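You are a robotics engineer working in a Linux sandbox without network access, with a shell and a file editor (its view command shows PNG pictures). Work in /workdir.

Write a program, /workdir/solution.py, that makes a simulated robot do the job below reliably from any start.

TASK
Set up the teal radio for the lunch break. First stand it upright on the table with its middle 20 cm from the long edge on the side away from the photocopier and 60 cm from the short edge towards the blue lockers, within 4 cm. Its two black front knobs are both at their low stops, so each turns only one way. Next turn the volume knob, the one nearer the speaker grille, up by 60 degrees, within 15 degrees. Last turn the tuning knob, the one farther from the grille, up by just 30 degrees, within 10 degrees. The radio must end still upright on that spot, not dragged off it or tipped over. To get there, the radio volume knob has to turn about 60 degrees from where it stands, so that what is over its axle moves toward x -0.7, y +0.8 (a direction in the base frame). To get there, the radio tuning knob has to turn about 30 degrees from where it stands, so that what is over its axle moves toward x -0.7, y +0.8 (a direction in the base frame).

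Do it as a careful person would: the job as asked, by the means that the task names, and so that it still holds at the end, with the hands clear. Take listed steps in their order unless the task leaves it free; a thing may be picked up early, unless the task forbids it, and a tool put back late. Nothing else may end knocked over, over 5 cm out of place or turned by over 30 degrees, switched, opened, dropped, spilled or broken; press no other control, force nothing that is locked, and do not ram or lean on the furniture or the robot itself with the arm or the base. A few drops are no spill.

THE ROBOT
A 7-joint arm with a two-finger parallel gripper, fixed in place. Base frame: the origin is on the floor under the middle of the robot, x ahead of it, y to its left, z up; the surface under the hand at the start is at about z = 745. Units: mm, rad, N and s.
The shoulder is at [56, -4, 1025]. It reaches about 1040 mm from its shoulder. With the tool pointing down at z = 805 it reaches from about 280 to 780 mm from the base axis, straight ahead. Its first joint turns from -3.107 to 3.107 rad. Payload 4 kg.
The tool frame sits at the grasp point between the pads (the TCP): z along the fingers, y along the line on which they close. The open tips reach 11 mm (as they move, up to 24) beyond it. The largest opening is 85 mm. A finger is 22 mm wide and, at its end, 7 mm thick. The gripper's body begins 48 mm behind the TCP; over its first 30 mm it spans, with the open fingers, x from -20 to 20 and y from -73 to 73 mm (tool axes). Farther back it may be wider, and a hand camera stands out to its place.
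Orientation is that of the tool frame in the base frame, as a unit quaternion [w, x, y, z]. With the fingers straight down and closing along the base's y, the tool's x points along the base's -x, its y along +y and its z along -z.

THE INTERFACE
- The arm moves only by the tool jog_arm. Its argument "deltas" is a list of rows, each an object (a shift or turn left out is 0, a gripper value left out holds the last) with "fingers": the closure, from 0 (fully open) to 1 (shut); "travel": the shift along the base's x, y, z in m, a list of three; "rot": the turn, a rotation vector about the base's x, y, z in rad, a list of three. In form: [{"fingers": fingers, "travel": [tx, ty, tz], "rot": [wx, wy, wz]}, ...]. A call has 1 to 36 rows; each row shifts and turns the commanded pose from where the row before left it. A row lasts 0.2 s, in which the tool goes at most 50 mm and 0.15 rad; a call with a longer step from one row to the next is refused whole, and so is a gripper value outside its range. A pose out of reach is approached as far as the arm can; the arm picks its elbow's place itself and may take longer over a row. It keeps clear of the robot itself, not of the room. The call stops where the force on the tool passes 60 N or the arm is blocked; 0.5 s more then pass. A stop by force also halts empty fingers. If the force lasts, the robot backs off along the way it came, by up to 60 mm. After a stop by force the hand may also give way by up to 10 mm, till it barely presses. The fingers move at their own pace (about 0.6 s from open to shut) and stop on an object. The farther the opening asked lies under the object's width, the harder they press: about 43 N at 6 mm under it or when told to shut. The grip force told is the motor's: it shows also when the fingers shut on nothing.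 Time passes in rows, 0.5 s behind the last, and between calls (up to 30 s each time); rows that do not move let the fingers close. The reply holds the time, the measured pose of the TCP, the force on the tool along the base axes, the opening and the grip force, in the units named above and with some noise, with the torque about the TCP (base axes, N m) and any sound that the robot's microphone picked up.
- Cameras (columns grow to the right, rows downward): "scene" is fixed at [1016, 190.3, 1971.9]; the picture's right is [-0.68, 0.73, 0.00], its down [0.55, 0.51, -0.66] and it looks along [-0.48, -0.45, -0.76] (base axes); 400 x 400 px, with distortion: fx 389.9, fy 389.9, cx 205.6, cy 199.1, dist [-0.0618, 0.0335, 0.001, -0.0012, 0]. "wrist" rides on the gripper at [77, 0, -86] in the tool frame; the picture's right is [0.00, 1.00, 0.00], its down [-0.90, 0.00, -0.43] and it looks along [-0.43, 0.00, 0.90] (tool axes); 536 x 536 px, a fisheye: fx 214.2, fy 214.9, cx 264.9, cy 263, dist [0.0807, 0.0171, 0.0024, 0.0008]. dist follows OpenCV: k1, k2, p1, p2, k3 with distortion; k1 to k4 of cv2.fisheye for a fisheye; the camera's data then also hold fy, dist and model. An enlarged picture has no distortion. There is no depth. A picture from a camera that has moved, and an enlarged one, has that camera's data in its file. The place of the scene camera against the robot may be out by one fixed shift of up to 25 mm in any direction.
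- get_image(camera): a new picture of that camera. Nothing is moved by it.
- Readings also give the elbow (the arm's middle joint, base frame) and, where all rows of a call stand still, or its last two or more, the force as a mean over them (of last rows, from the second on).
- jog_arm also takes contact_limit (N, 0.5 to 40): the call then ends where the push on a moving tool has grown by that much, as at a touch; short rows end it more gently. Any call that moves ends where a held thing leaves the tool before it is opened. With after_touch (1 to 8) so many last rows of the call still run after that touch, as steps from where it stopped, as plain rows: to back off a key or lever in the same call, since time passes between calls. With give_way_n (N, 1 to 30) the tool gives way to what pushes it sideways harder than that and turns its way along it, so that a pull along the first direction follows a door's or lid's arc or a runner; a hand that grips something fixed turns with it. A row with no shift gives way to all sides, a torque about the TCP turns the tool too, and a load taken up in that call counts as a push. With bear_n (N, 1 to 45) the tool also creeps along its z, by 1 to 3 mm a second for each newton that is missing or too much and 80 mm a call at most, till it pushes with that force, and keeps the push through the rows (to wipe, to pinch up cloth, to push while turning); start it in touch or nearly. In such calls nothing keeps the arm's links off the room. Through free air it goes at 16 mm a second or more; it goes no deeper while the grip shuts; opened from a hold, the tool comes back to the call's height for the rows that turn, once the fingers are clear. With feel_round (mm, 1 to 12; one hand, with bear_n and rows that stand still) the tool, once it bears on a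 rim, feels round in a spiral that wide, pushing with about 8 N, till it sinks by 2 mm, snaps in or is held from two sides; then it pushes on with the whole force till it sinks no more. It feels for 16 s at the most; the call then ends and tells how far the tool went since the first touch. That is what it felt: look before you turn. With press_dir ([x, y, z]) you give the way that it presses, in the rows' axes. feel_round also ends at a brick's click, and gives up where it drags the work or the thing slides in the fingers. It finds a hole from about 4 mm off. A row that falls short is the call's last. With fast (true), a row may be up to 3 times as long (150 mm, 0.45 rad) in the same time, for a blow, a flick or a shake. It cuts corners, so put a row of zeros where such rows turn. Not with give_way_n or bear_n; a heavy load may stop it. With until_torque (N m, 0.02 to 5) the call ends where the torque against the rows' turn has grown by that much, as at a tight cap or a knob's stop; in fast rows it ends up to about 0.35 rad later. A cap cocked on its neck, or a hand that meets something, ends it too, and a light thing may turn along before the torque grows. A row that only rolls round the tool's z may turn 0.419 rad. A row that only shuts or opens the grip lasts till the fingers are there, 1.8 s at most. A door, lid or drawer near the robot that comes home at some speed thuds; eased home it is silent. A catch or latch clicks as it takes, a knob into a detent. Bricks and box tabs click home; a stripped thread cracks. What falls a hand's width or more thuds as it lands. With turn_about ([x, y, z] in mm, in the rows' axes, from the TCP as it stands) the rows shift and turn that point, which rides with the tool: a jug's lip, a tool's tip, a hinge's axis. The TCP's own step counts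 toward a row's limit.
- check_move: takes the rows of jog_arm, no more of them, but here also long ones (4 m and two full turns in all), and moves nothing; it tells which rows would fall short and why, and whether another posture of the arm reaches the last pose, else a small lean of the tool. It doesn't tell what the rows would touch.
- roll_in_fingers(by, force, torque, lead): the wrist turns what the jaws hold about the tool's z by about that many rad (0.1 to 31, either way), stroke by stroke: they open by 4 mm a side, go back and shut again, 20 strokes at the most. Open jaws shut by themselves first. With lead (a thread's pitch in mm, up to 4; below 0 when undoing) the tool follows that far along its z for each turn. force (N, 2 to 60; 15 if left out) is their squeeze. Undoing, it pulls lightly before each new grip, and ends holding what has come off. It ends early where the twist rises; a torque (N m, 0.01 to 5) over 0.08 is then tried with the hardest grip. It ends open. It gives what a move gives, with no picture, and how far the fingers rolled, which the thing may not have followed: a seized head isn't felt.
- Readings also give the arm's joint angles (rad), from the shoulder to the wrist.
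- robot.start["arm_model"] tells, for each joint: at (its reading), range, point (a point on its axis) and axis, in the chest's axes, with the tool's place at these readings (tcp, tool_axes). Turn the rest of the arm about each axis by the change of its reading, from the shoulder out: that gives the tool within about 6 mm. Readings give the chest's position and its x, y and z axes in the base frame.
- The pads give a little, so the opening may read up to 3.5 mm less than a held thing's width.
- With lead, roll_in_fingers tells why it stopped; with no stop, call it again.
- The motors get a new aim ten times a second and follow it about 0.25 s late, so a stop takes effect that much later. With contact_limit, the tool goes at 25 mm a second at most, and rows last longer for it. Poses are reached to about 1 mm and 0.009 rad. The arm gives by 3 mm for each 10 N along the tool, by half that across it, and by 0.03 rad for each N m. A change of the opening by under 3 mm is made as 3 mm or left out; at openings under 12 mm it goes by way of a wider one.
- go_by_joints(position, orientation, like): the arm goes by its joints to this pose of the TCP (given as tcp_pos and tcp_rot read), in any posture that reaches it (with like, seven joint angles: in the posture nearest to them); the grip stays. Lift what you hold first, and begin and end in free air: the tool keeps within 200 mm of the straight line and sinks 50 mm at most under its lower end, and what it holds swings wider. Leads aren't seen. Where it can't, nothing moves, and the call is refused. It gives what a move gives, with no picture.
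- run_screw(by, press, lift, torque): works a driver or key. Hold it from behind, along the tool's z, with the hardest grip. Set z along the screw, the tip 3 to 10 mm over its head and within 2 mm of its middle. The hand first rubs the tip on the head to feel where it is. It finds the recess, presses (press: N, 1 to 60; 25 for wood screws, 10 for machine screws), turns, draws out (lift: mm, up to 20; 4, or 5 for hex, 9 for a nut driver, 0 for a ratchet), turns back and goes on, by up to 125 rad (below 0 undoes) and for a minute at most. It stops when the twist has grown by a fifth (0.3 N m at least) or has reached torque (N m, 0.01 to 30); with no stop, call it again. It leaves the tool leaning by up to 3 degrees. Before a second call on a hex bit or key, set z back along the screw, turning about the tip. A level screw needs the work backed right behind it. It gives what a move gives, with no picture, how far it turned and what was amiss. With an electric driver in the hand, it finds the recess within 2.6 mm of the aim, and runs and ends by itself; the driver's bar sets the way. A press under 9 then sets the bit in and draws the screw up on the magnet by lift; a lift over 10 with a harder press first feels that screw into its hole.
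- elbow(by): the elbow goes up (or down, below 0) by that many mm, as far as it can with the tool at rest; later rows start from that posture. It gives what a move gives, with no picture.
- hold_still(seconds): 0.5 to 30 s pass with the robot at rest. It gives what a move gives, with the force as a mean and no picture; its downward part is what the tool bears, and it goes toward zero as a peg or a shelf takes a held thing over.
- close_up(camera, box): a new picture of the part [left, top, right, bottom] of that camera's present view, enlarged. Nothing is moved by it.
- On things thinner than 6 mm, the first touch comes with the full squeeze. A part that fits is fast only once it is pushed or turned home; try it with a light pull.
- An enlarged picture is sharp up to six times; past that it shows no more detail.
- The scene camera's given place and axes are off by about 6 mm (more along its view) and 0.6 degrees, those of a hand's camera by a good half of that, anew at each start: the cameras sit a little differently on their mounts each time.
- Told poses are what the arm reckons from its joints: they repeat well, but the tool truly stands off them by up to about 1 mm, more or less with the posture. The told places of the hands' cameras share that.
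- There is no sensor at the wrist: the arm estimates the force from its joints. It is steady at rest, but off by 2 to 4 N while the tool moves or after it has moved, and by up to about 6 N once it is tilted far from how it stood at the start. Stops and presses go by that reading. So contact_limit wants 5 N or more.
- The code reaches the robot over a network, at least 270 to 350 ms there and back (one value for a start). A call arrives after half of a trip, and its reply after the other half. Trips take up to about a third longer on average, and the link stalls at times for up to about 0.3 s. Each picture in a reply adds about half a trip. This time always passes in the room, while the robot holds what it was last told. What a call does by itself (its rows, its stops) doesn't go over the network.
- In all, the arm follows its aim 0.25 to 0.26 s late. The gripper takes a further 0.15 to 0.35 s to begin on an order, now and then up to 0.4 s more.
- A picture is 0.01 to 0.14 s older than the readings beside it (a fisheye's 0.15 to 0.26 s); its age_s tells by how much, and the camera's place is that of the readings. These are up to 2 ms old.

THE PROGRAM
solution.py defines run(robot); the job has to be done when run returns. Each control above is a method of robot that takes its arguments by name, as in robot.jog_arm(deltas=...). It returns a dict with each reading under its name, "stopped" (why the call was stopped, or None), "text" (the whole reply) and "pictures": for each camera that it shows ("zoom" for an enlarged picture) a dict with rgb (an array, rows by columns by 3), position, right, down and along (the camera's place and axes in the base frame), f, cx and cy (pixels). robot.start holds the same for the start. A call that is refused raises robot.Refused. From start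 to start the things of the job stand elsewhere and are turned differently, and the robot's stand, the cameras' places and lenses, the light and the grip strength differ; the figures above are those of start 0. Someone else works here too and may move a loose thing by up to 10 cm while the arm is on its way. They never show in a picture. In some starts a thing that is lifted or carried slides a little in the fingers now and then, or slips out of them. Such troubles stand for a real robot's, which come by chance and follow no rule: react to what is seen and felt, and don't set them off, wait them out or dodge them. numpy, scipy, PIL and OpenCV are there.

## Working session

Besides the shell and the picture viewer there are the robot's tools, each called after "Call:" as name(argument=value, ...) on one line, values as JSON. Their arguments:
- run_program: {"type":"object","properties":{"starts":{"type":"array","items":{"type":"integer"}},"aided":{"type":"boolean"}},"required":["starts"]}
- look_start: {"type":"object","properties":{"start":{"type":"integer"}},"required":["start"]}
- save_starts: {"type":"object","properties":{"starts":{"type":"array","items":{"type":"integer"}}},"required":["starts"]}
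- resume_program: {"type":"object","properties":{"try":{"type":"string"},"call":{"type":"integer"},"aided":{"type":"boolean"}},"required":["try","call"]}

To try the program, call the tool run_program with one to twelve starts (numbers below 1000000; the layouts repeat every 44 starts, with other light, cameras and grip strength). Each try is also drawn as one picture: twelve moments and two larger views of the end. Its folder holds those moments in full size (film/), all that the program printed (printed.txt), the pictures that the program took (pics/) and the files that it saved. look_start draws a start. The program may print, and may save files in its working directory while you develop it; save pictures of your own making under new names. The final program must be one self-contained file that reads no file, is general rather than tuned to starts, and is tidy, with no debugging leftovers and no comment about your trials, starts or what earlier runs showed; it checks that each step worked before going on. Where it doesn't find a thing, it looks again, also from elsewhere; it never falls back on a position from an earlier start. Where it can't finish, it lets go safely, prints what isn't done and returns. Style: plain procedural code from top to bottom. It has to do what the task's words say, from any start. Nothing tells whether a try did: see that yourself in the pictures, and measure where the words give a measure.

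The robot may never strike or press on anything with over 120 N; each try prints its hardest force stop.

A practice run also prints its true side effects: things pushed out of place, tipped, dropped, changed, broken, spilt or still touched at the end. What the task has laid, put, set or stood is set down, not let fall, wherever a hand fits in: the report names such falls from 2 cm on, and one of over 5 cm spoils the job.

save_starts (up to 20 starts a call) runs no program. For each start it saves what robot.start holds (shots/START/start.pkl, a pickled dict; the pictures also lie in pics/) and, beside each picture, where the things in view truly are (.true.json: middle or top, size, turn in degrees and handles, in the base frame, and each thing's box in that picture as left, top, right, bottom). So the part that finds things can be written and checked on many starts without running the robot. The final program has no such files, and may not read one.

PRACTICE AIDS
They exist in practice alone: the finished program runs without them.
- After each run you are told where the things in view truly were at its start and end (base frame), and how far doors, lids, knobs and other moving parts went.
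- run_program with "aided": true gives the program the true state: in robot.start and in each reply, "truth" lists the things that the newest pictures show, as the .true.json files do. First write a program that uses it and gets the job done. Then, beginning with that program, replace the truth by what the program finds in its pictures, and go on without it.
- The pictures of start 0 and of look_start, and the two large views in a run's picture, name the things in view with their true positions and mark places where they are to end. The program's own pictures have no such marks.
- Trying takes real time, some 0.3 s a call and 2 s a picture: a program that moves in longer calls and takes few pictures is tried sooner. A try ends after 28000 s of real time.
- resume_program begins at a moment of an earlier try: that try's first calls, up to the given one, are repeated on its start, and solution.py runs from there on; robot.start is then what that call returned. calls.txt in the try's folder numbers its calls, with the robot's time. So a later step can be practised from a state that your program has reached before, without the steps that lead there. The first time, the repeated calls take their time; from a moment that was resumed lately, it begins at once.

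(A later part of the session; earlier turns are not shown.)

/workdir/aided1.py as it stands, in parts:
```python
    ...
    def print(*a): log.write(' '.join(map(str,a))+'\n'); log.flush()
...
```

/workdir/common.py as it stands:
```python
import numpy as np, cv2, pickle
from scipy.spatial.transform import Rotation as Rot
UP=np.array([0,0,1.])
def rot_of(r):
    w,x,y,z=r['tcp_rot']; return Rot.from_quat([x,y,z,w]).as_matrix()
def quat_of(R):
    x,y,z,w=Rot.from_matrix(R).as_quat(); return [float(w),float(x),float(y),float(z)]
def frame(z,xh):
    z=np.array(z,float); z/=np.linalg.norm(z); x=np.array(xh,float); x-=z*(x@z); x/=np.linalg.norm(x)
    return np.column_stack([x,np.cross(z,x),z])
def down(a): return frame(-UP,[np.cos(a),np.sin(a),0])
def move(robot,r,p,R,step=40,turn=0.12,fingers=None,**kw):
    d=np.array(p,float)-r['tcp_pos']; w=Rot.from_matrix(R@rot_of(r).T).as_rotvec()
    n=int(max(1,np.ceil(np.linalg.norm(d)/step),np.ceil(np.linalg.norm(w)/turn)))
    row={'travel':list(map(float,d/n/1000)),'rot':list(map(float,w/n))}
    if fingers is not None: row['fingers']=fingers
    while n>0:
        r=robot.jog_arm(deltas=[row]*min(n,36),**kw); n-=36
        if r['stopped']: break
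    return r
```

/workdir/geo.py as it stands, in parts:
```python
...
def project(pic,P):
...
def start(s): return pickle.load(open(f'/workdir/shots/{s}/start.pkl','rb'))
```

View /workdir/m1.png

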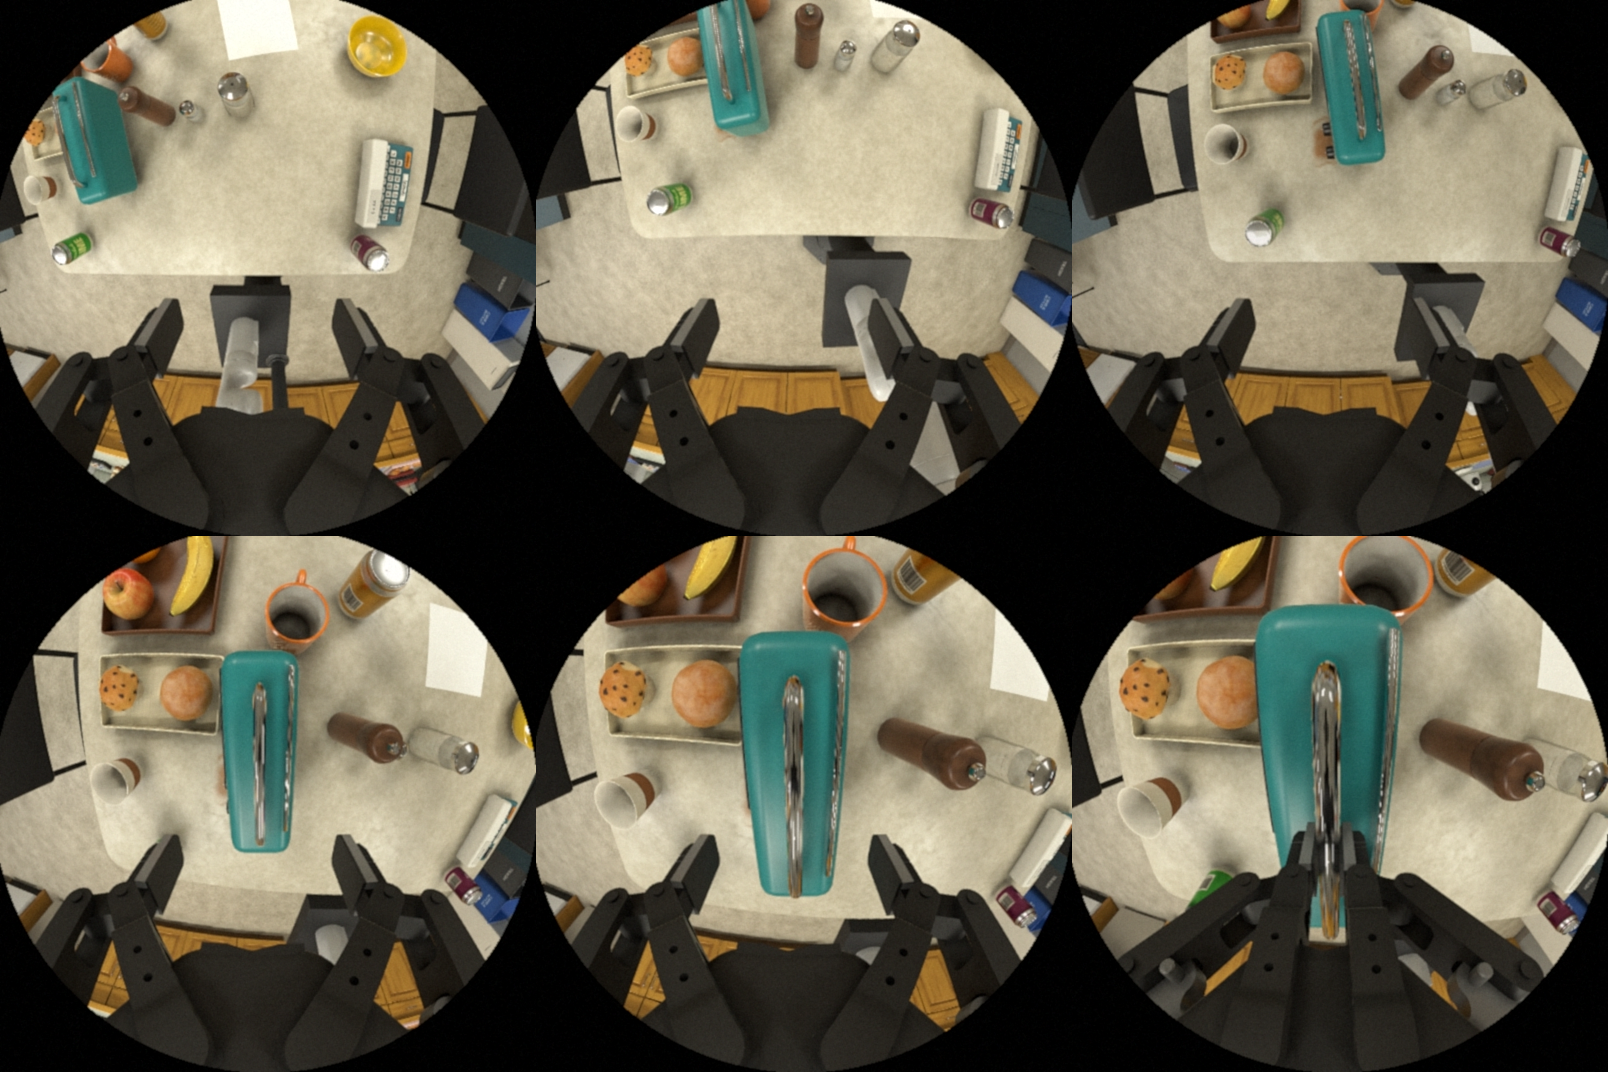

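View /workdir/m2.png

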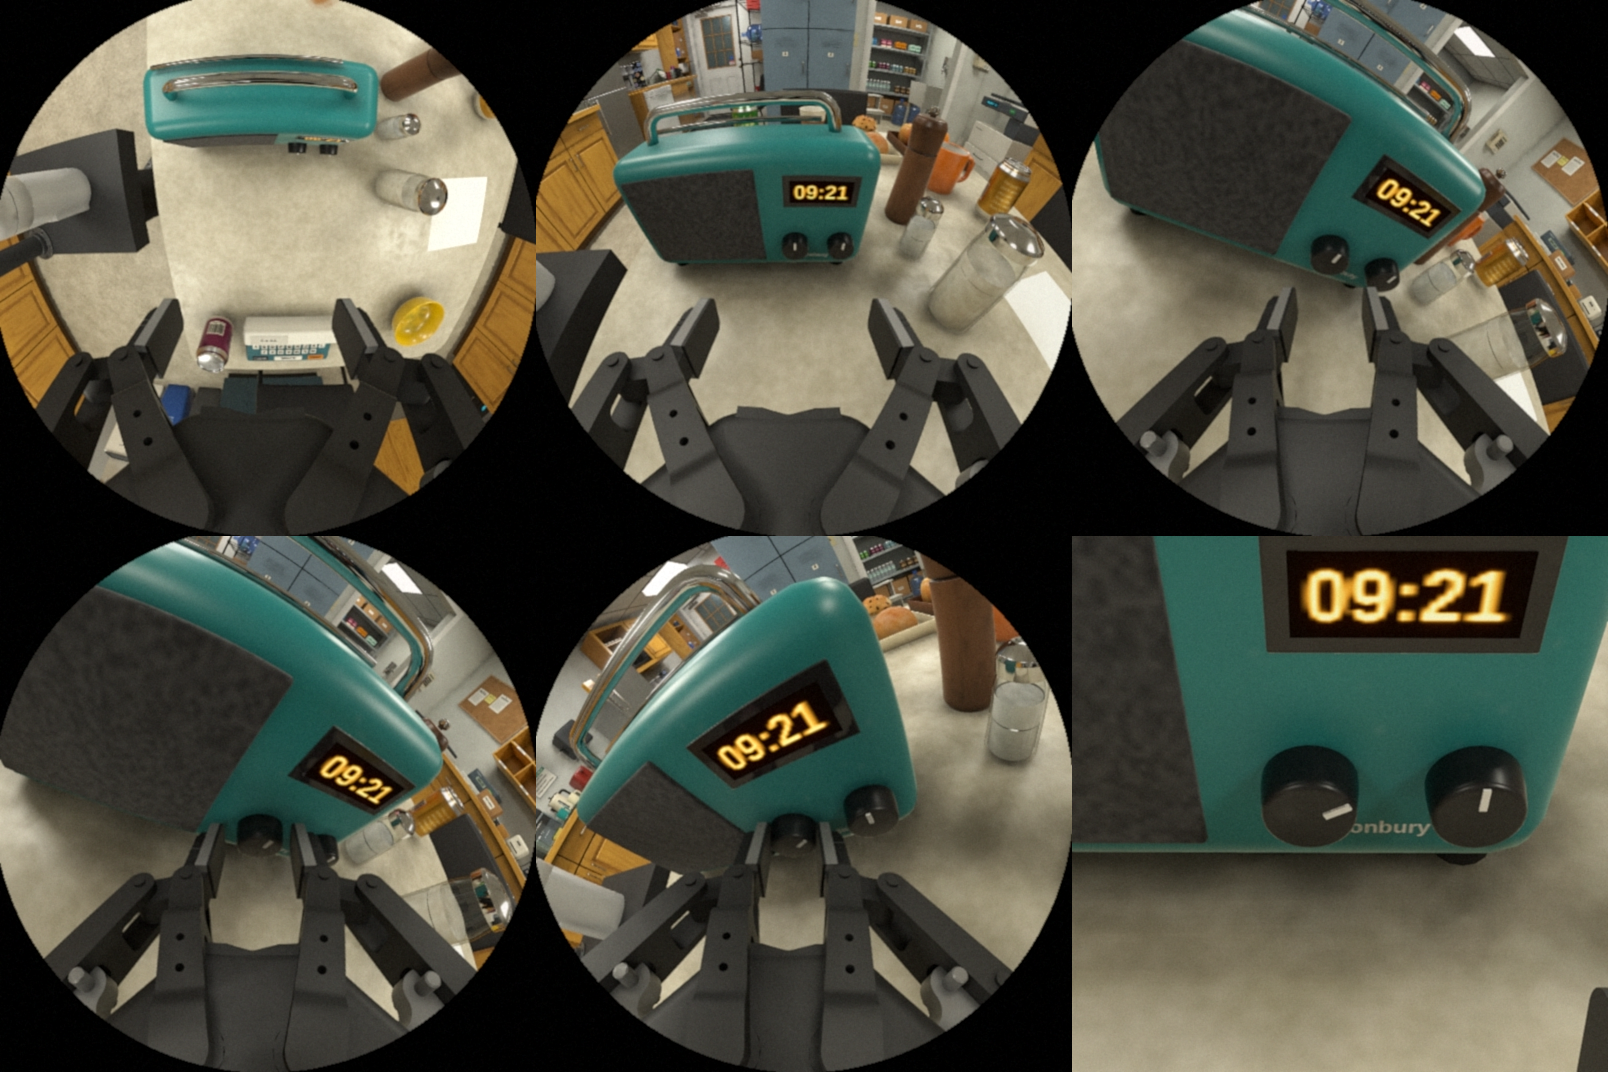

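```bash
cd /workdir; cat > vis.py <<'E'
import cv2
import numpy as np
from scipy.optimize import least_squares
from scipy.spatial.transform import Rotation
from geo import project
UP = np.array([0.0, 0.0, 1.0])
TABLE_Z=745.0
def unit(v):
    v=np.asarray(v,float); return v/np.linalg.norm(v,axis=-1,keepdims=True)
def camera_axes(pic): return np.array([pic["right"], pic["down"], pic["along"]], float)
def rays(pic, pixels):
    K = np.array([[pic["f"], 0, pic["cx"]], [0, pic.get("fy", pic["f"]), pic["cy"]], [0, 0, 1.0]])
    pixels = np.asarray(pixels, float).reshape(-1, 1, 2)
    if pic.get("model") == "fisheye":
        flat = cv2.fisheye.undistortPoints(pixels, K, np.asarray(pic["dist"], float))
    else:
        flat = cv2.undistortPoints(pixels, K, np.asarray(pic.get("dist", np.zeros(5)), float))
    flat = flat.reshape(-1, 2)
    return unit(np.column_stack([flat, np.ones(len(flat))]) @ camera_axes(pic))
def teal_mask(pic):
    r, g, b = cv2.split(cv2.GaussianBlur(pic["rgb"].astype(np.float32), (0, 0), 0.7))
    low, high = np.minimum(g, b), np.maximum(g, b)
    return (((low - r) > 0.12 * (high + 25)) & (np.abs(g - b) < 0.5 * (high - r))).astype(np.uint8)
def outline(pic, mask, near):
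    mask=cv2.morphologyEx(mask,cv2.MORPH_OPEN,np.ones((3,3),np.uint8))
    count,labels,stats,cent=cv2.connectedComponentsWithStats(mask)
    if count<2: return None
    d=rays(pic,cent[1:]); off=np.linalg.norm(np.cross(d,near-pic['position']),axis=1)
    ok=(off<150)&(stats[1:,4]>40)
    if not ok.any(): return None
    i=1+np.argmax(stats[1:,4]*ok)
    cs,_=cv2.findContours((labels==i).astype(np.uint8),cv2.RETR_EXTERNAL,cv2.CHAIN_APPROX_NONE)
    px=np.vstack(cs).reshape(-1,2).astype(float)
    d=rays(pic,px); m=unit(d.mean(0)); e1=unit(np.cross(m,pic['right'])); e2=np.cross(m,e1)
    flat=np.column_stack([d@e1,d@e2])/(d@m)[:,None]
    hull=cv2.convexHull(flat.astype(np.float32),returnPoints=False).ravel()
    h,w=mask.shape
    cut=(px.min(1)<2)|(px.max(1)>w-3)
    if pic.get('model')=='fisheye': cut|=np.hypot(px[:,0]-w/2,px[:,1]-h/2)>w/2-5
    out=[]
    for a,b in zip(hull,np.roll(hull,-1)):
        if cut[a] or cut[b]: continue
        n=max(1,int(np.linalg.norm(px[a]-px[b])/4))
        t=((np.arange(n)+0.5)/n)[:,None]; out.append(d[a]*(1-t)+d[b]*t)
    return unit(np.vstack(out)) if out else None
def radio_axes(yaw): return Rotation.from_rotvec([0,0,yaw]).as_matrix()
def gap(origin,d,centre,yaw,half,rad):
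    A=radio_axes(yaw); o=(origin-centre)@A; d=d@A
    t=-(d@o)[:,None]+np.linspace(-160,160,81)
    q=np.abs(o+t[...,None]*d[:,None])-(half-rad)
    return (np.linalg.norm(np.maximum(q,0),axis=-1)+np.minimum(q.max(-1),0)).min(1)-rad
E
cat > cal.py <<'E'
from vis import *
import pickle,glob
D=[]
for ri,f in enumerate(sorted(glob.glob('runs/008_*/keep.pkl'))):
    k=pickle.load(open(f,'rb'))
    for n,pic in k.items():
        if n not in ('a','b','c','over0','low0','after0','side','vol0','tun0'): continue
        T={t['name']:t for t in pic['truth']}
        if 'radio' not in T: continue
        c=np.array(T['radio']['centre']); o=outline(pic,teal_mask(pic),c)
        if o is not None: D.append((ri,n,pic,o[::2],c,np.radians(T['radio']['yaw'])))
def res(x,cam,sel):
    out=[]
    for ri,n,pic,o,c,yaw in sel:
        A=camera_axes(pic); org=pic['position']+cam[ri][:3]@A; Q=Rotation.from_rotvec(np.radians(cam[ri][3:])@A).as_matrix()
        out.append(gap(org,o@Q.T,np.array([c[0],c[1],x[0]]),yaw,x[1:4],x[4])+x[5]*np.linalg.norm(c-org)/pic['f'])
    return np.concatenate(out)
x=np.array([828,130,43,75,15,0.]); cam=np.zeros((10,6))
for it in range(3):
    x=least_squares(lambda x:res(x,cam,D),x,loss='cauchy',f_scale=1.5,max_nfev=12).x; print(x.round(2))
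    for ri in range(10):
        sel=[d for d in D if d[0]==ri]
        cam[ri]=least_squares(lambda v:np.r_[res(x,{ri:v},sel),v[:3]/3,v[3:]/.3],cam[ri],loss='cauchy',f_scale=1.5,max_nfev=12).x
print(cam.round(2)); print(np.median(np.abs(res(x,cam,D))))
for n in ('a','b','c','over0','low0','after0','side','vol0','tun0'): print(n,np.percentile(res(x,cam,[d for d in D if d[1]==n]),[5,25,50,75,95]).round(1))
pickle.dump(cam,open('camerr.pkl','wb'))
E
time python3 cal.py
```

```text
[833.49 128.49  41.19  82.21  23.35   1.75]
[831.5  129.8   42.55  78.19  24.03   1.37]
[830.26 130.24  43.06  76.56  23.91   1.15]
[[ -0.5   -0.34   2.26   0.39  -0.27   0.07]
 [ -1.    -1.2  -12.08  -0.34  -0.27   0.44]
 [  0.09  -5.02   0.67  -0.87   0.45   0.35]
 [  1.49   2.04   0.47  -0.08   0.3    0.1 ]
 [  3.06  -2.18   5.2   -0.7    0.24   0.16]
 [ -1.14   1.24  -0.97  -0.58   0.24   0.2 ]
 [ -4.27  -6.34  -0.18  -0.66  -0.09  -0.02]
 [  2.05  -1.44   3.75   0.29   0.13  -0.36]
 [  4.15   1.27   1.75  -0.26   0.6    0.17]
 [  1.24  -3.21  -4.14  -0.25  -0.22   0.12]]
1.2673173259376256
a [-12.4  -1.3  -0.1   0.8   2. ]
b [-8.8 -3.  -0.4  0.8  2. ]
c [-7.4 -0.9  0.3  1.4  2.8]
over0 [-1.4 -0.2  0.5  1.2  2.1]
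low0 [-3.5 -0.9 -0.2  0.3  1.3]
after0 [-1.9 -0.4  0.3  1.   2.1]
side [-11.6  -3.7  -1.4  -0.2   1.1]
vol0 [-29.4  -3.4   0.9   9.4  17.4]
tun0 [-30.3  -2.4   0.6   9.6  18. ]
real	0m22.473s
user	0m24.800s
sys	0m0.534s
```

```bash
cd /workdir; cat > show.py <<'E'
from vis import *
import pickle
def sil(pic,c,yaw,half,rad):
    h,w=pic['rgb'].shape[:2]; U,V=np.meshgrid(np.arange(0,w),np.arange(0,h))
    A=radio_axes(yaw); s=np.array([[i,j,k] for i in(-1,1) for j in(-1,1) for k in(-1,1)])*(half-rad)
    rng=np.random.default_rng(0); n=unit(rng.normal(size=(4000,3))); n=np.vstack([n]*3); t=np.sign(n); 
    for i in range(3):
        n[i*4000:(i+1)*4000,i]=0; t[i*4000:(i+1)*4000,i]=rng.uniform(-1,1,4000)
    n=unit(n); P=(t*(half-rad)+n*rad)@A.T+c; N=n@A.T
    m=np.abs((unit(P-pic['position'])*N).sum(1))<0.02
    return project(pic,P[m])
if __name__=='__main__':
  ims=[]
  for s,n in ((41,'vol0'),(41,'side'),(41,'low0'),(2,'vol0'),(2,'a'),(2,'low0')):
    pic=pickle.load(open(f'runs/008_start{s}/keep.pkl','rb'))[n]; T={t['name']:t for t in pic['truth']}; c=np.array(T['radio']['centre']); yaw=np.radians(T['radio']['yaw'])
    im=cv2.resize(pic['rgb'],None,fx=2,fy=2); m=teal_mask(pic)
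    for cs in cv2.findContours(m,cv2.RETR_LIST,cv2.CHAIN_APPROX_NONE)[0]:
        for p in cs[:,0]: im[2*p[1],2*p[0]]=(255,255,0)
    c[2]=829
    for p in sil(pic,c,yaw,np.array([130,43,76.]),18): cv2.circle(im,tuple(int(v) for v in p*2+.5),1,(255,0,0),-1)
    u=project(pic,c)*2; x0=int(np.clip(u[0]-300,0,1072-600)); y0=int(np.clip(u[1]-280,0,1072-560)); ims.append(im[y0:y0+560,x0:x0+600])
  cv2.imwrite('m1.png',np.vstack([np.hstack(ims[:3]),np.hstack(ims[3:6])])[...,::-1])
E
python3 show.py
```

```text
(no output)
```

View /workdir/m1.png

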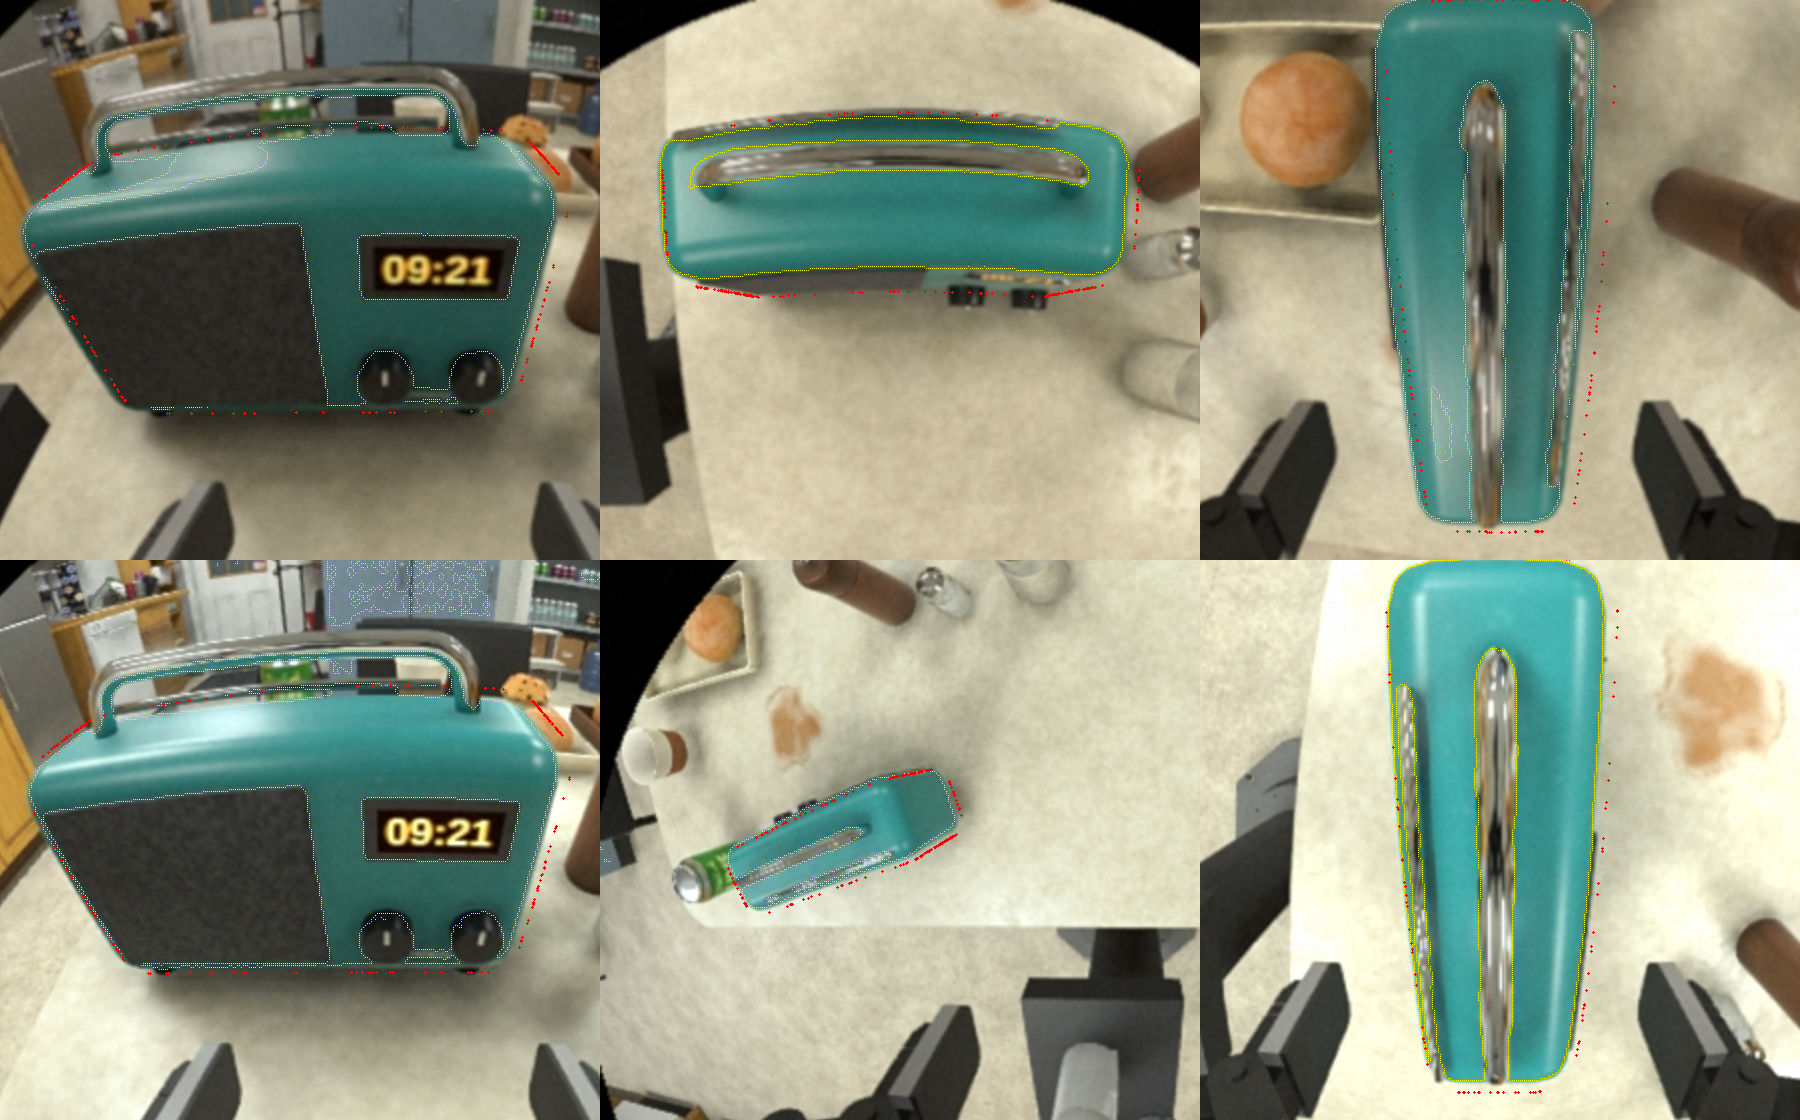

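```bash
cd /workdir; cat > show2.py <<'E'
from vis import *
import pickle
from common import rot_of
ims=[]
for s in (41,2,5,28):
    k=pickle.load(open(f'runs/008_start{s}/keep.pkl','rb')); pic=k['a']; p,q=pic['tcp']; R=rot_of({'tcp_rot':q})
    print(s,(pic['position']-p)@R, pic['f'],pic['cx'],pic['cy'],(camera_axes(pic)@R).round(3).tolist())
    mx=np.max([k[n]['rgb'] for n in 'abc'],0)
    im=cv2.resize(mx,None,fx=6,fy=6,interpolation=cv2.INTER_CUBIC)
    for sg in (-1,1):
        C=np.array([[x,sg*y,z] for x in(-11,11) for y in(42.5,49.5) for z in(11,-26)])
        for i in range(8):
            for j in range(i):
                if (C[i]!=C[j]).sum()==1:
                    for u in project(pic,p+np.linspace(C[i],C[j],12)@R.T): cv2.circle(im,tuple(int(v) for v in (u+.5)*6),1,(255,0,0),-1)
    ims.append(np.hstack([im[280*6:380*6,135*6:210*6],im[280*6:380*6,320*6:395*6]]))
cv2.imwrite('m1.png',np.vstack([np.hstack(ims[:2]),np.hstack(ims[2:])])[...,::-1])
E
python3 show2.py
```

```text
Traceback (most recent call last):
  File "/workdir/show2.py", line 6, in <module>
    k=pickle.load(open(f'runs/008_start{s}/keep.pkl','rb')); pic=k['a']; p,q=pic['tcp']; R=rot_of({'tcp_rot':q})
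                                                                         ^^^
TypeError: cannot unpack non-iterable NoneType object
```

View /workdir/m1.png

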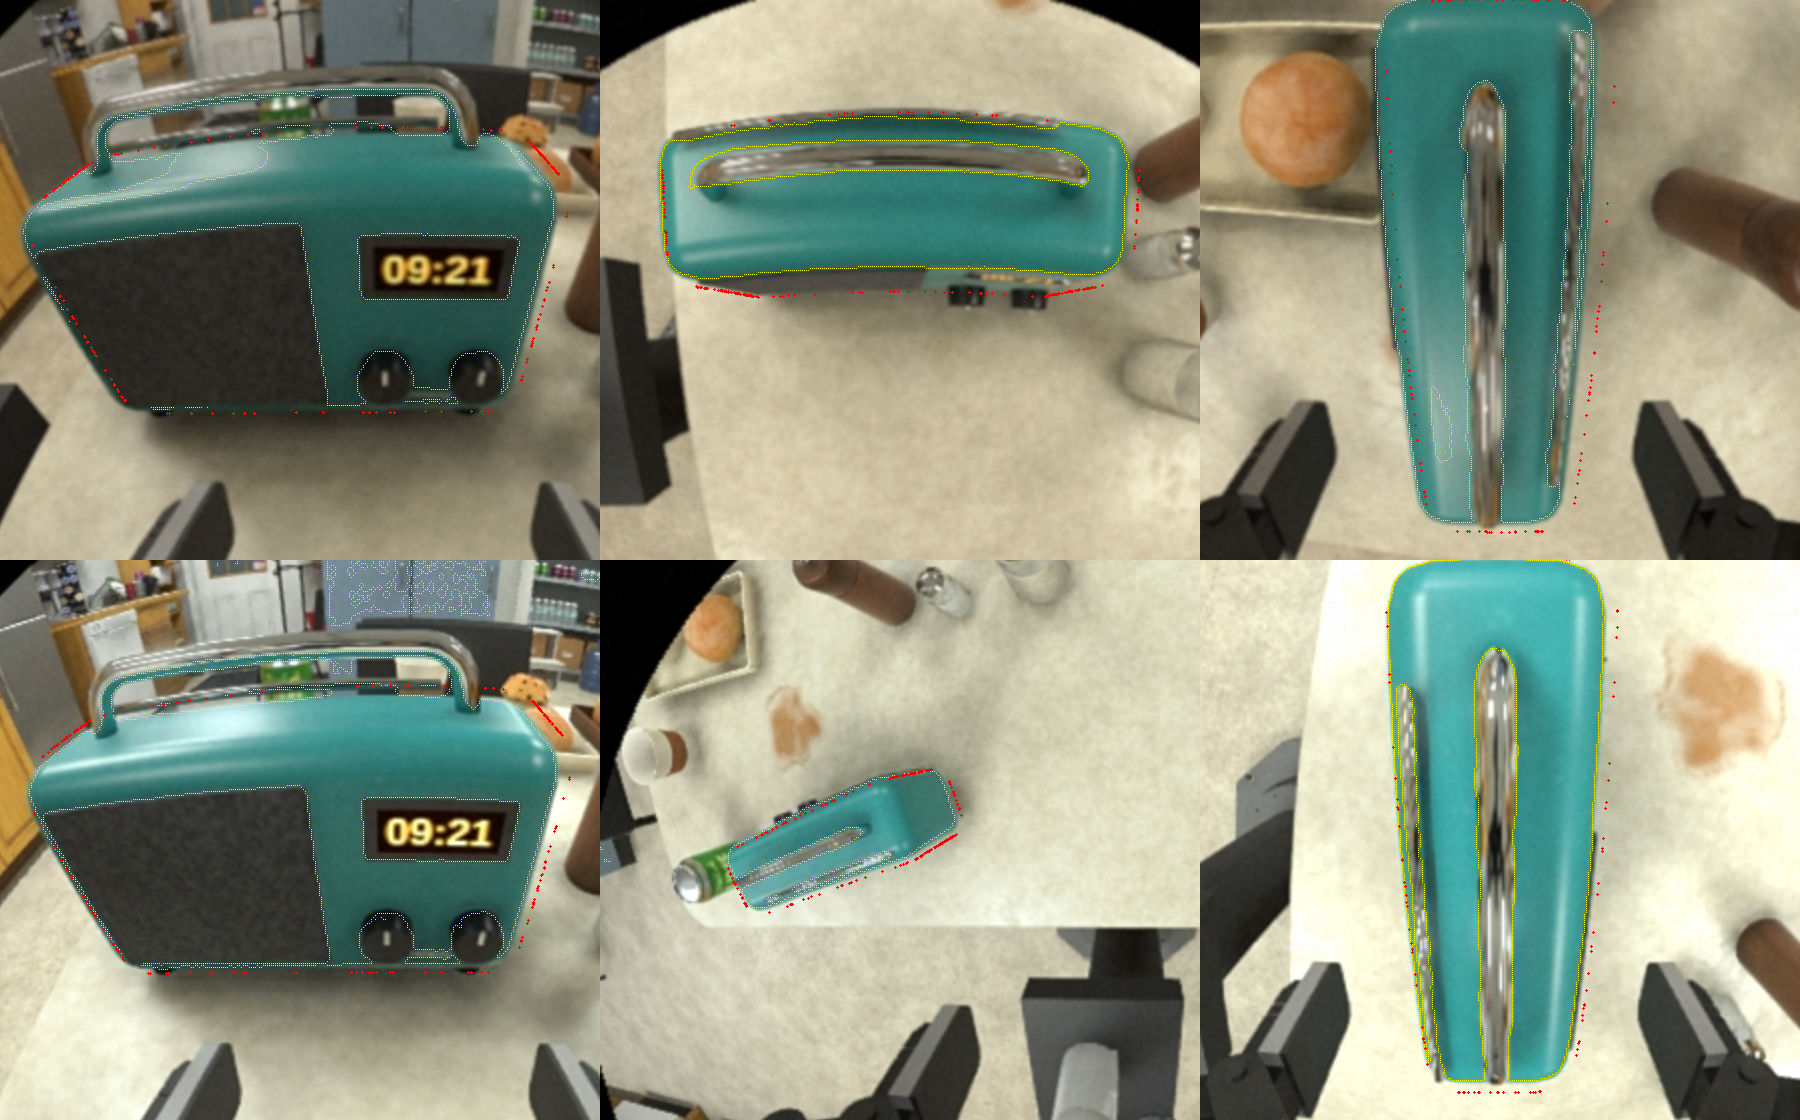

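```bash
cd /workdir; cat > show2.py <<'E'
from vis import *
import pickle
from common import rot_of
from geo import start
def mount(st):
    pic=st['pictures']['wrist']; R=rot_of(st)
    return dict(pic,position=(pic['position']-st['tcp_pos'])@R,**{k:pic[k]@R for k in ('right','down','along')})
if __name__=='__main__':
  ims=[]
  for s in (41,2,5,28):
    k=pickle.load(open(f'runs/008_start{s}/keep.pkl','rb')); pic=mount(start(s))
    print(s,pic['position'].round(1), pic['f'],pic['cx'],pic['cy'],pic['along'].round(3))
    mx=np.max([k[n]['rgb'] for n in 'abc'],0)
    im=cv2.resize(mx,None,fx=4,fy=4,interpolation=cv2.INTER_CUBIC)
    for sg in (-1,1):
        C=np.array([[x,sg*y,z] for x in(-11,11) for y in(42.5,49.5) for z in(11,-26)])
        for i in range(8):
            for j in range(i):
                if (C[i]!=C[j]).sum()==1:
                    for u in project(pic,np.linspace(C[i],C[j],12)): cv2.circle(im,tuple(int(v) for v in (u+.5)*4),1,(255,0,0),-1)
    ims.append(np.hstack([im[280*4:380*4,135*4:210*4],im[280*4:380*4,320*4:395*4]]))
  cv2.imwrite('m1.png',np.vstack([np.hstack(ims[:2]),np.hstack(ims[2:])])[...,::-1])
E
python3 show2.py
```

```text
41 [ 76.8  -0.8 -85.6] 214.2 264.9 263.0 [-0.432 -0.002  0.902]
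2 [ 76.1   0.6 -85.5] 214.2 264.9 263.0 [-0.429  0.     0.903]
5 [ 77.9  -0.5 -85.1] 214.2 264.9 263.0 [-0.431 -0.001  0.902]
28 [ 77.5   0.3 -85.2] 214.2 264.9 263.0 [-0.429 -0.002  0.903]
```

View /workdir/m1.png

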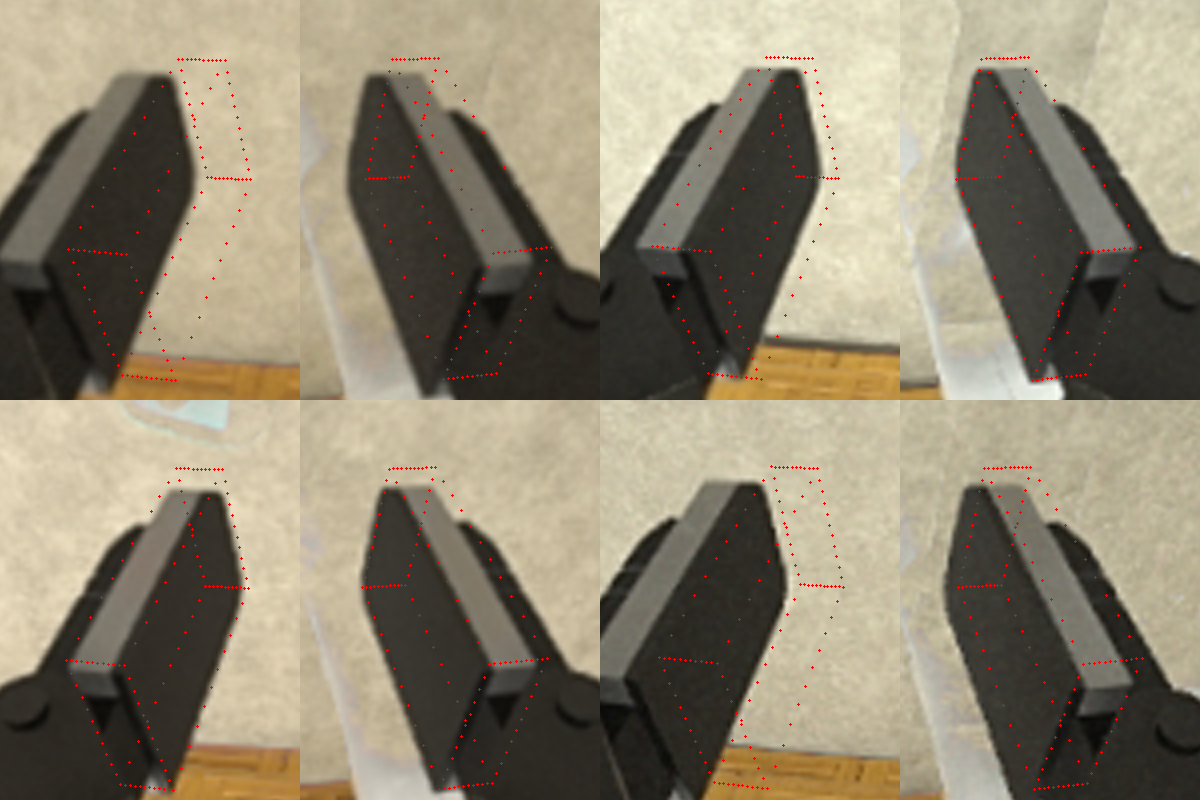

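```bash
cd /workdir; cat >> vis.py <<'E'
def sample(image, pixels):
    flat = pixels.reshape(-1, 2)
    return map_coordinates(image, [flat[:, 1], flat[:, 0]], order=1, mode="nearest").reshape(pixels.shape[:-1])
from scipy.ndimage import map_coordinates
def grid(*axes):
    return np.stack(np.meshgrid(*axes, indexing="ij"), -1).reshape(-1, len(axes))
def camera_shift(mounted, pictures):
    grey = cv2.GaussianBlur(np.max([p["rgb"].mean(2) for p in pictures], 0), (0, 0), 0.8)
    edges = [(np.linspace([-5, 42.5, 11], [5, 42.5, 11], 6), [0, -1, 0]),
             (np.linspace([-11, 42.5, 3], [-11, 42.5, -12], 6), [0, -1, 0]),
             (np.linspace([10.3, 43.5, 9.3], [10.3, 47.5, 9.3], 4), [0.83, 0, 0.56])]
    points = np.vstack([e * [1, side, 1] for e, _ in edges for side in (-1, 1)])
    outward = np.vstack([np.tile(np.multiply(n, [1, side, 1]), (len(e), 1)) for e, n in edges for side in (-1, 1)])
    best = np.zeros(3)
    for span, step in ((14, 1.0), (1.5, 0.25)):
        shifts = best + grid(*[np.arange(-span, span + step, step)] * 3)
        seen = points - shifts[:, None]
        outer, inner = (sample(grey, project(mounted, seen + k * outward)) for k in (0.8, -0.8))
        score = ((outer - inner) / (outer + inner)).mean(1)
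        best = shifts[score.argmax()]
    return best, score.max()
def corrected(pic,shift): return dict(pic,position=pic['position']+shift@camera_axes(pic))
def contour(pic, mask, near):
    mask=cv2.morphologyEx(mask,cv2.MORPH_OPEN,np.ones((3,3),np.uint8))
    count,labels,stats,cent=cv2.connectedComponentsWithStats(mask)
    if count<2: return None
    d=rays(pic,cent[1:]); off=np.linalg.norm(np.cross(d,near-pic['position']),axis=1)
    ok=(off<150)&(stats[1:,4]>40)
    if not ok.any(): return None
    i=1+np.argmax(stats[1:,4]*ok)
    cs,_=cv2.findContours((labels==i).astype(np.uint8),cv2.RETR_EXTERNAL,cv2.CHAIN_APPROX_NONE)
    px=np.vstack(cs).reshape(-1,2).astype(float); h,w=mask.shape
    cut=(px.min(1)<2)|(px.max(1)>w-3)
    if pic.get('model')=='fisheye': cut|=np.hypot(px[:,0]-w/2,px[:,1]-h/2)>w/2-5
    px=px[~cut]
    return rays(pic,px[::max(1,len(px)//120)])
E
cat > cal.py <<'E'
from vis import *
from show2 import mount
from geo import start
import pickle,glob,re
D=[]; SH={}
for ri,f in enumerate(sorted(glob.glob('runs/008_*/keep.pkl'))):
    k=pickle.load(open(f,'rb')); s=int(re.search(r'start(\d+)',f)[1]); m=mount(start(s))
    sh,sc=camera_shift(m,[k[n] for n in 'abc']); sh2,_=camera_shift(m,[k[n] for n in ('side','vol0')]); SH[s]=camera_axes(m)@sh; print(s,SH[s].round(1),round(sc,2),(camera_axes(m)@sh2).round(1))
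    for n,pic in k.items():
        if n not in ('a','b','c','over0','low0','after0','side','vol0'): continue
        T={t['name']:t for t in pic['truth']}
        if 'radio' not in T: continue
        pic=corrected(pic,SH[s])
        c=np.array(T['radio']['centre']); o=contour(pic,teal_mask(pic),c)
        if o is not None: D.append((ri,n,pic,o,c,np.radians(T['radio']['yaw'])))
pickle.dump(SH,open('shifts.pkl','wb'))
def res(x,sel):
    return np.concatenate([gap(pic['position'],o,np.array([c[0],c[1],x[0]]),yaw,x[1:4],x[4])+x[5]*np.linalg.norm(c-pic['position'])/pic['f'] for ri,n,pic,o,c,yaw in sel])
x=np.array([828,130,43,75,15,0.])
x=least_squares(lambda x:res(x,D),x,loss='cauchy',f_scale=1.,max_nfev=40).x; print(x.round(2))
for n in ('a','b','c','over0','low0','after0','side','vol0'): print(n,np.percentile(res(x,[d for d in D if d[1]==n]),[5,25,50,75,95]).round(1))
for ri,n,pic,o,c,yaw in D:
    if n in('over0','low0','after0'):
        v=least_squares(lambda v:res(x,[(ri,n,pic,o,c+[v[0],v[1],0],yaw+np.radians(v[2]))]),np.zeros(3),loss='cauchy').x; print(n,v.round(1),end='\n' if n=='after0' else '  ')
E
time python3 cal.py
```

```text
1 [-3.3 -3.8  5.7] 0.37 [-3.3 -3.2  6.2]
10 [-3.  -0.9 -9.6] 0.4 [-3.  -0.7 -9.5]
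18 [ 2.  -4.   7.2] 0.34 [ 1.8 -3.6  7.4]
2 [1.5 0.6 2.8] 0.4 [1.5 0.7 3.1]
28 [5.3 1.  8.5] 0.44 [5.3 1.1 8.8]
3 [-1.   2.5  2.3] 0.39 [-1.3  2.7  1.8]
37 [-3.3 -3.3  2.9] 0.42 [-3.3 -3.   2.7]
40 [ 0.2 -1.9  5.2] 0.39 [ 0.2 -1.7  5.3]
41 [5.8 0.9 7.4] 0.39 [5.5 1.  7.7]
5 [ 0.7 -1.1  0.6] 0.41 [ 0.7 -0.8  0.5]
[875.46 135.5   45.69  23.93  29.76   1.34]
a [-14.9  -4.1  -0.6   2.5  14.6]
b [-19.2  -2.8  -0.6   1.3   5.4]
c [-2.1 -0.5  0.8  2.1 23.7]
over0 [-2.  -0.5  0.4  1.2  2.2]
low0 [-4.4 -1.6 -0.3  0.9  1.9]
after0 [-7.9 -2.  -0.6  1.1  2.1]
side [-6.5 -3.3 -1.9  0.2  2.7]
vol0 [-2.1  1.5 15.4 22.9 24.4]
over0 [-0.8  1.3  0. ]  low0 [-0.8  0.6  0.5]  after0 [ 0.2 -0.5 -0.1]
over0 [-0.5  2.6  1.1]  low0 [-1.   2.1  1.5]  after0 [-0.7 -1.2  0.4]
over0 [ 0.1  0.6 -0.6]  low0 [-8.6  3.1  4.9]  after0 [-8.4  3.7  4.8]
over0 [ 0.4  1.1 -0.2]  low0 [-0.2 -0.2  0.4]  after0 [-2.   0.8  0.2]
over0 [-0.5  1.3  0.5]  low0 [-26.   -0.2  14.6]  after0 [-1.   0.1 -0.5]
over0 [0.5 0.1 0.2]  low0 [-0.3  1.4  0.6]  after0 [1.9 0.8 0.2]
over0 [-0.4 -1.7 -0.1]  low0 [-0.6 -1.9  0.1]  after0 [-2.2  0.6  0.2]
over0 [ 0.6  2.5 -0.5]  low0 [-1.9  1.9  0.4]  after0 [1.1 2.1 0.1]
over0 [ 0.6  2.2 -0.1]  low0 [-0.9  3.1  0.4]  after0 [ 0.  -2.8 -0. ]
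over0 [ 0.3 -0.9  0.6]  low0 [ 6.5 -1.1  4. ]  after0 [10.3 -0.   6.1]
real	0m28.031s
user	0m30.268s
sys	0m1.062s
```

```bash
cd /workdir; cat > cal2.py <<'E'
from vis import *
from show2 import mount
from geo import start
import pickle
k=pickle.load(open('runs/006_start22/keep.pkl','rb')); m=mount(start(22)); sh=camera_axes(m)@camera_shift(m,[k['a'],k['b']])[0]; print(sh)
c=np.array([277,-477,745.]); A=radio_axes(np.radians(-91.8))
def rect(pic,y,x0,x1,z0,z1,sc):
    X,Z=np.meshgrid(np.arange(x0,x1,1/sc),np.arange(z1,z0,-1/sc)); uv=project(corrected(pic,sh),np.stack([X,np.full(X.shape,y),Z],-1)@A.T+c).astype(np.float32)
    im=cv2.remap(pic['rgb'],uv[...,0],uv[...,1],cv2.INTER_CUBIC)
    for x in range(int(np.ceil(x0/20)*20),x1,20):
        cv2.putText(im,str(x),(int((x-x0)*sc),10),0,.35,(255,0,0))
        for z in range(int(np.ceil(z0/20)*20),z1,20): cv2.circle(im,(int((x-x0)*sc),int((z1-z)*sc)),1,(255,0,0),-1); cv2.putText(im,str(z),(0,int((z1-z)*sc)),0,.35,(255,0,0))
    return im
a=np.hstack([rect(k['near'],-43,-140,140,-5,200,2.5),rect(k['near'],0,-140,140,-5,200,2.5)])
b=np.hstack([rect(k['nearz'],-61,25,125,30,80,7),rect(k['near2z'],-61,25,125,30,80,7)])
cv2.imwrite('m1.png',np.vstack([a,b[:,:a.shape[1]]])[...,::-1])
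S=[]
for s in range(0,60,2):
    m=mount(start(s)); sh,sc=camera_shift(m,[m]); S.append(np.r_[camera_axes(m)@sh,sc])
print(np.mean(S,0),np.std(S,0),np.min(S,0),np.max(S,0))
E
python3 cal2.py
```

```text
[-1.49720289  1.82233609 -4.39473664]
[0.76754794 0.18498189 1.04720139 0.42389132] [2.71237991 2.09025558 4.35656447 0.04487787] [-4.0023     -3.89299431 -9.59975572  0.31419292] [5.74895    3.81547338 9.60733156 0.50154902]
```

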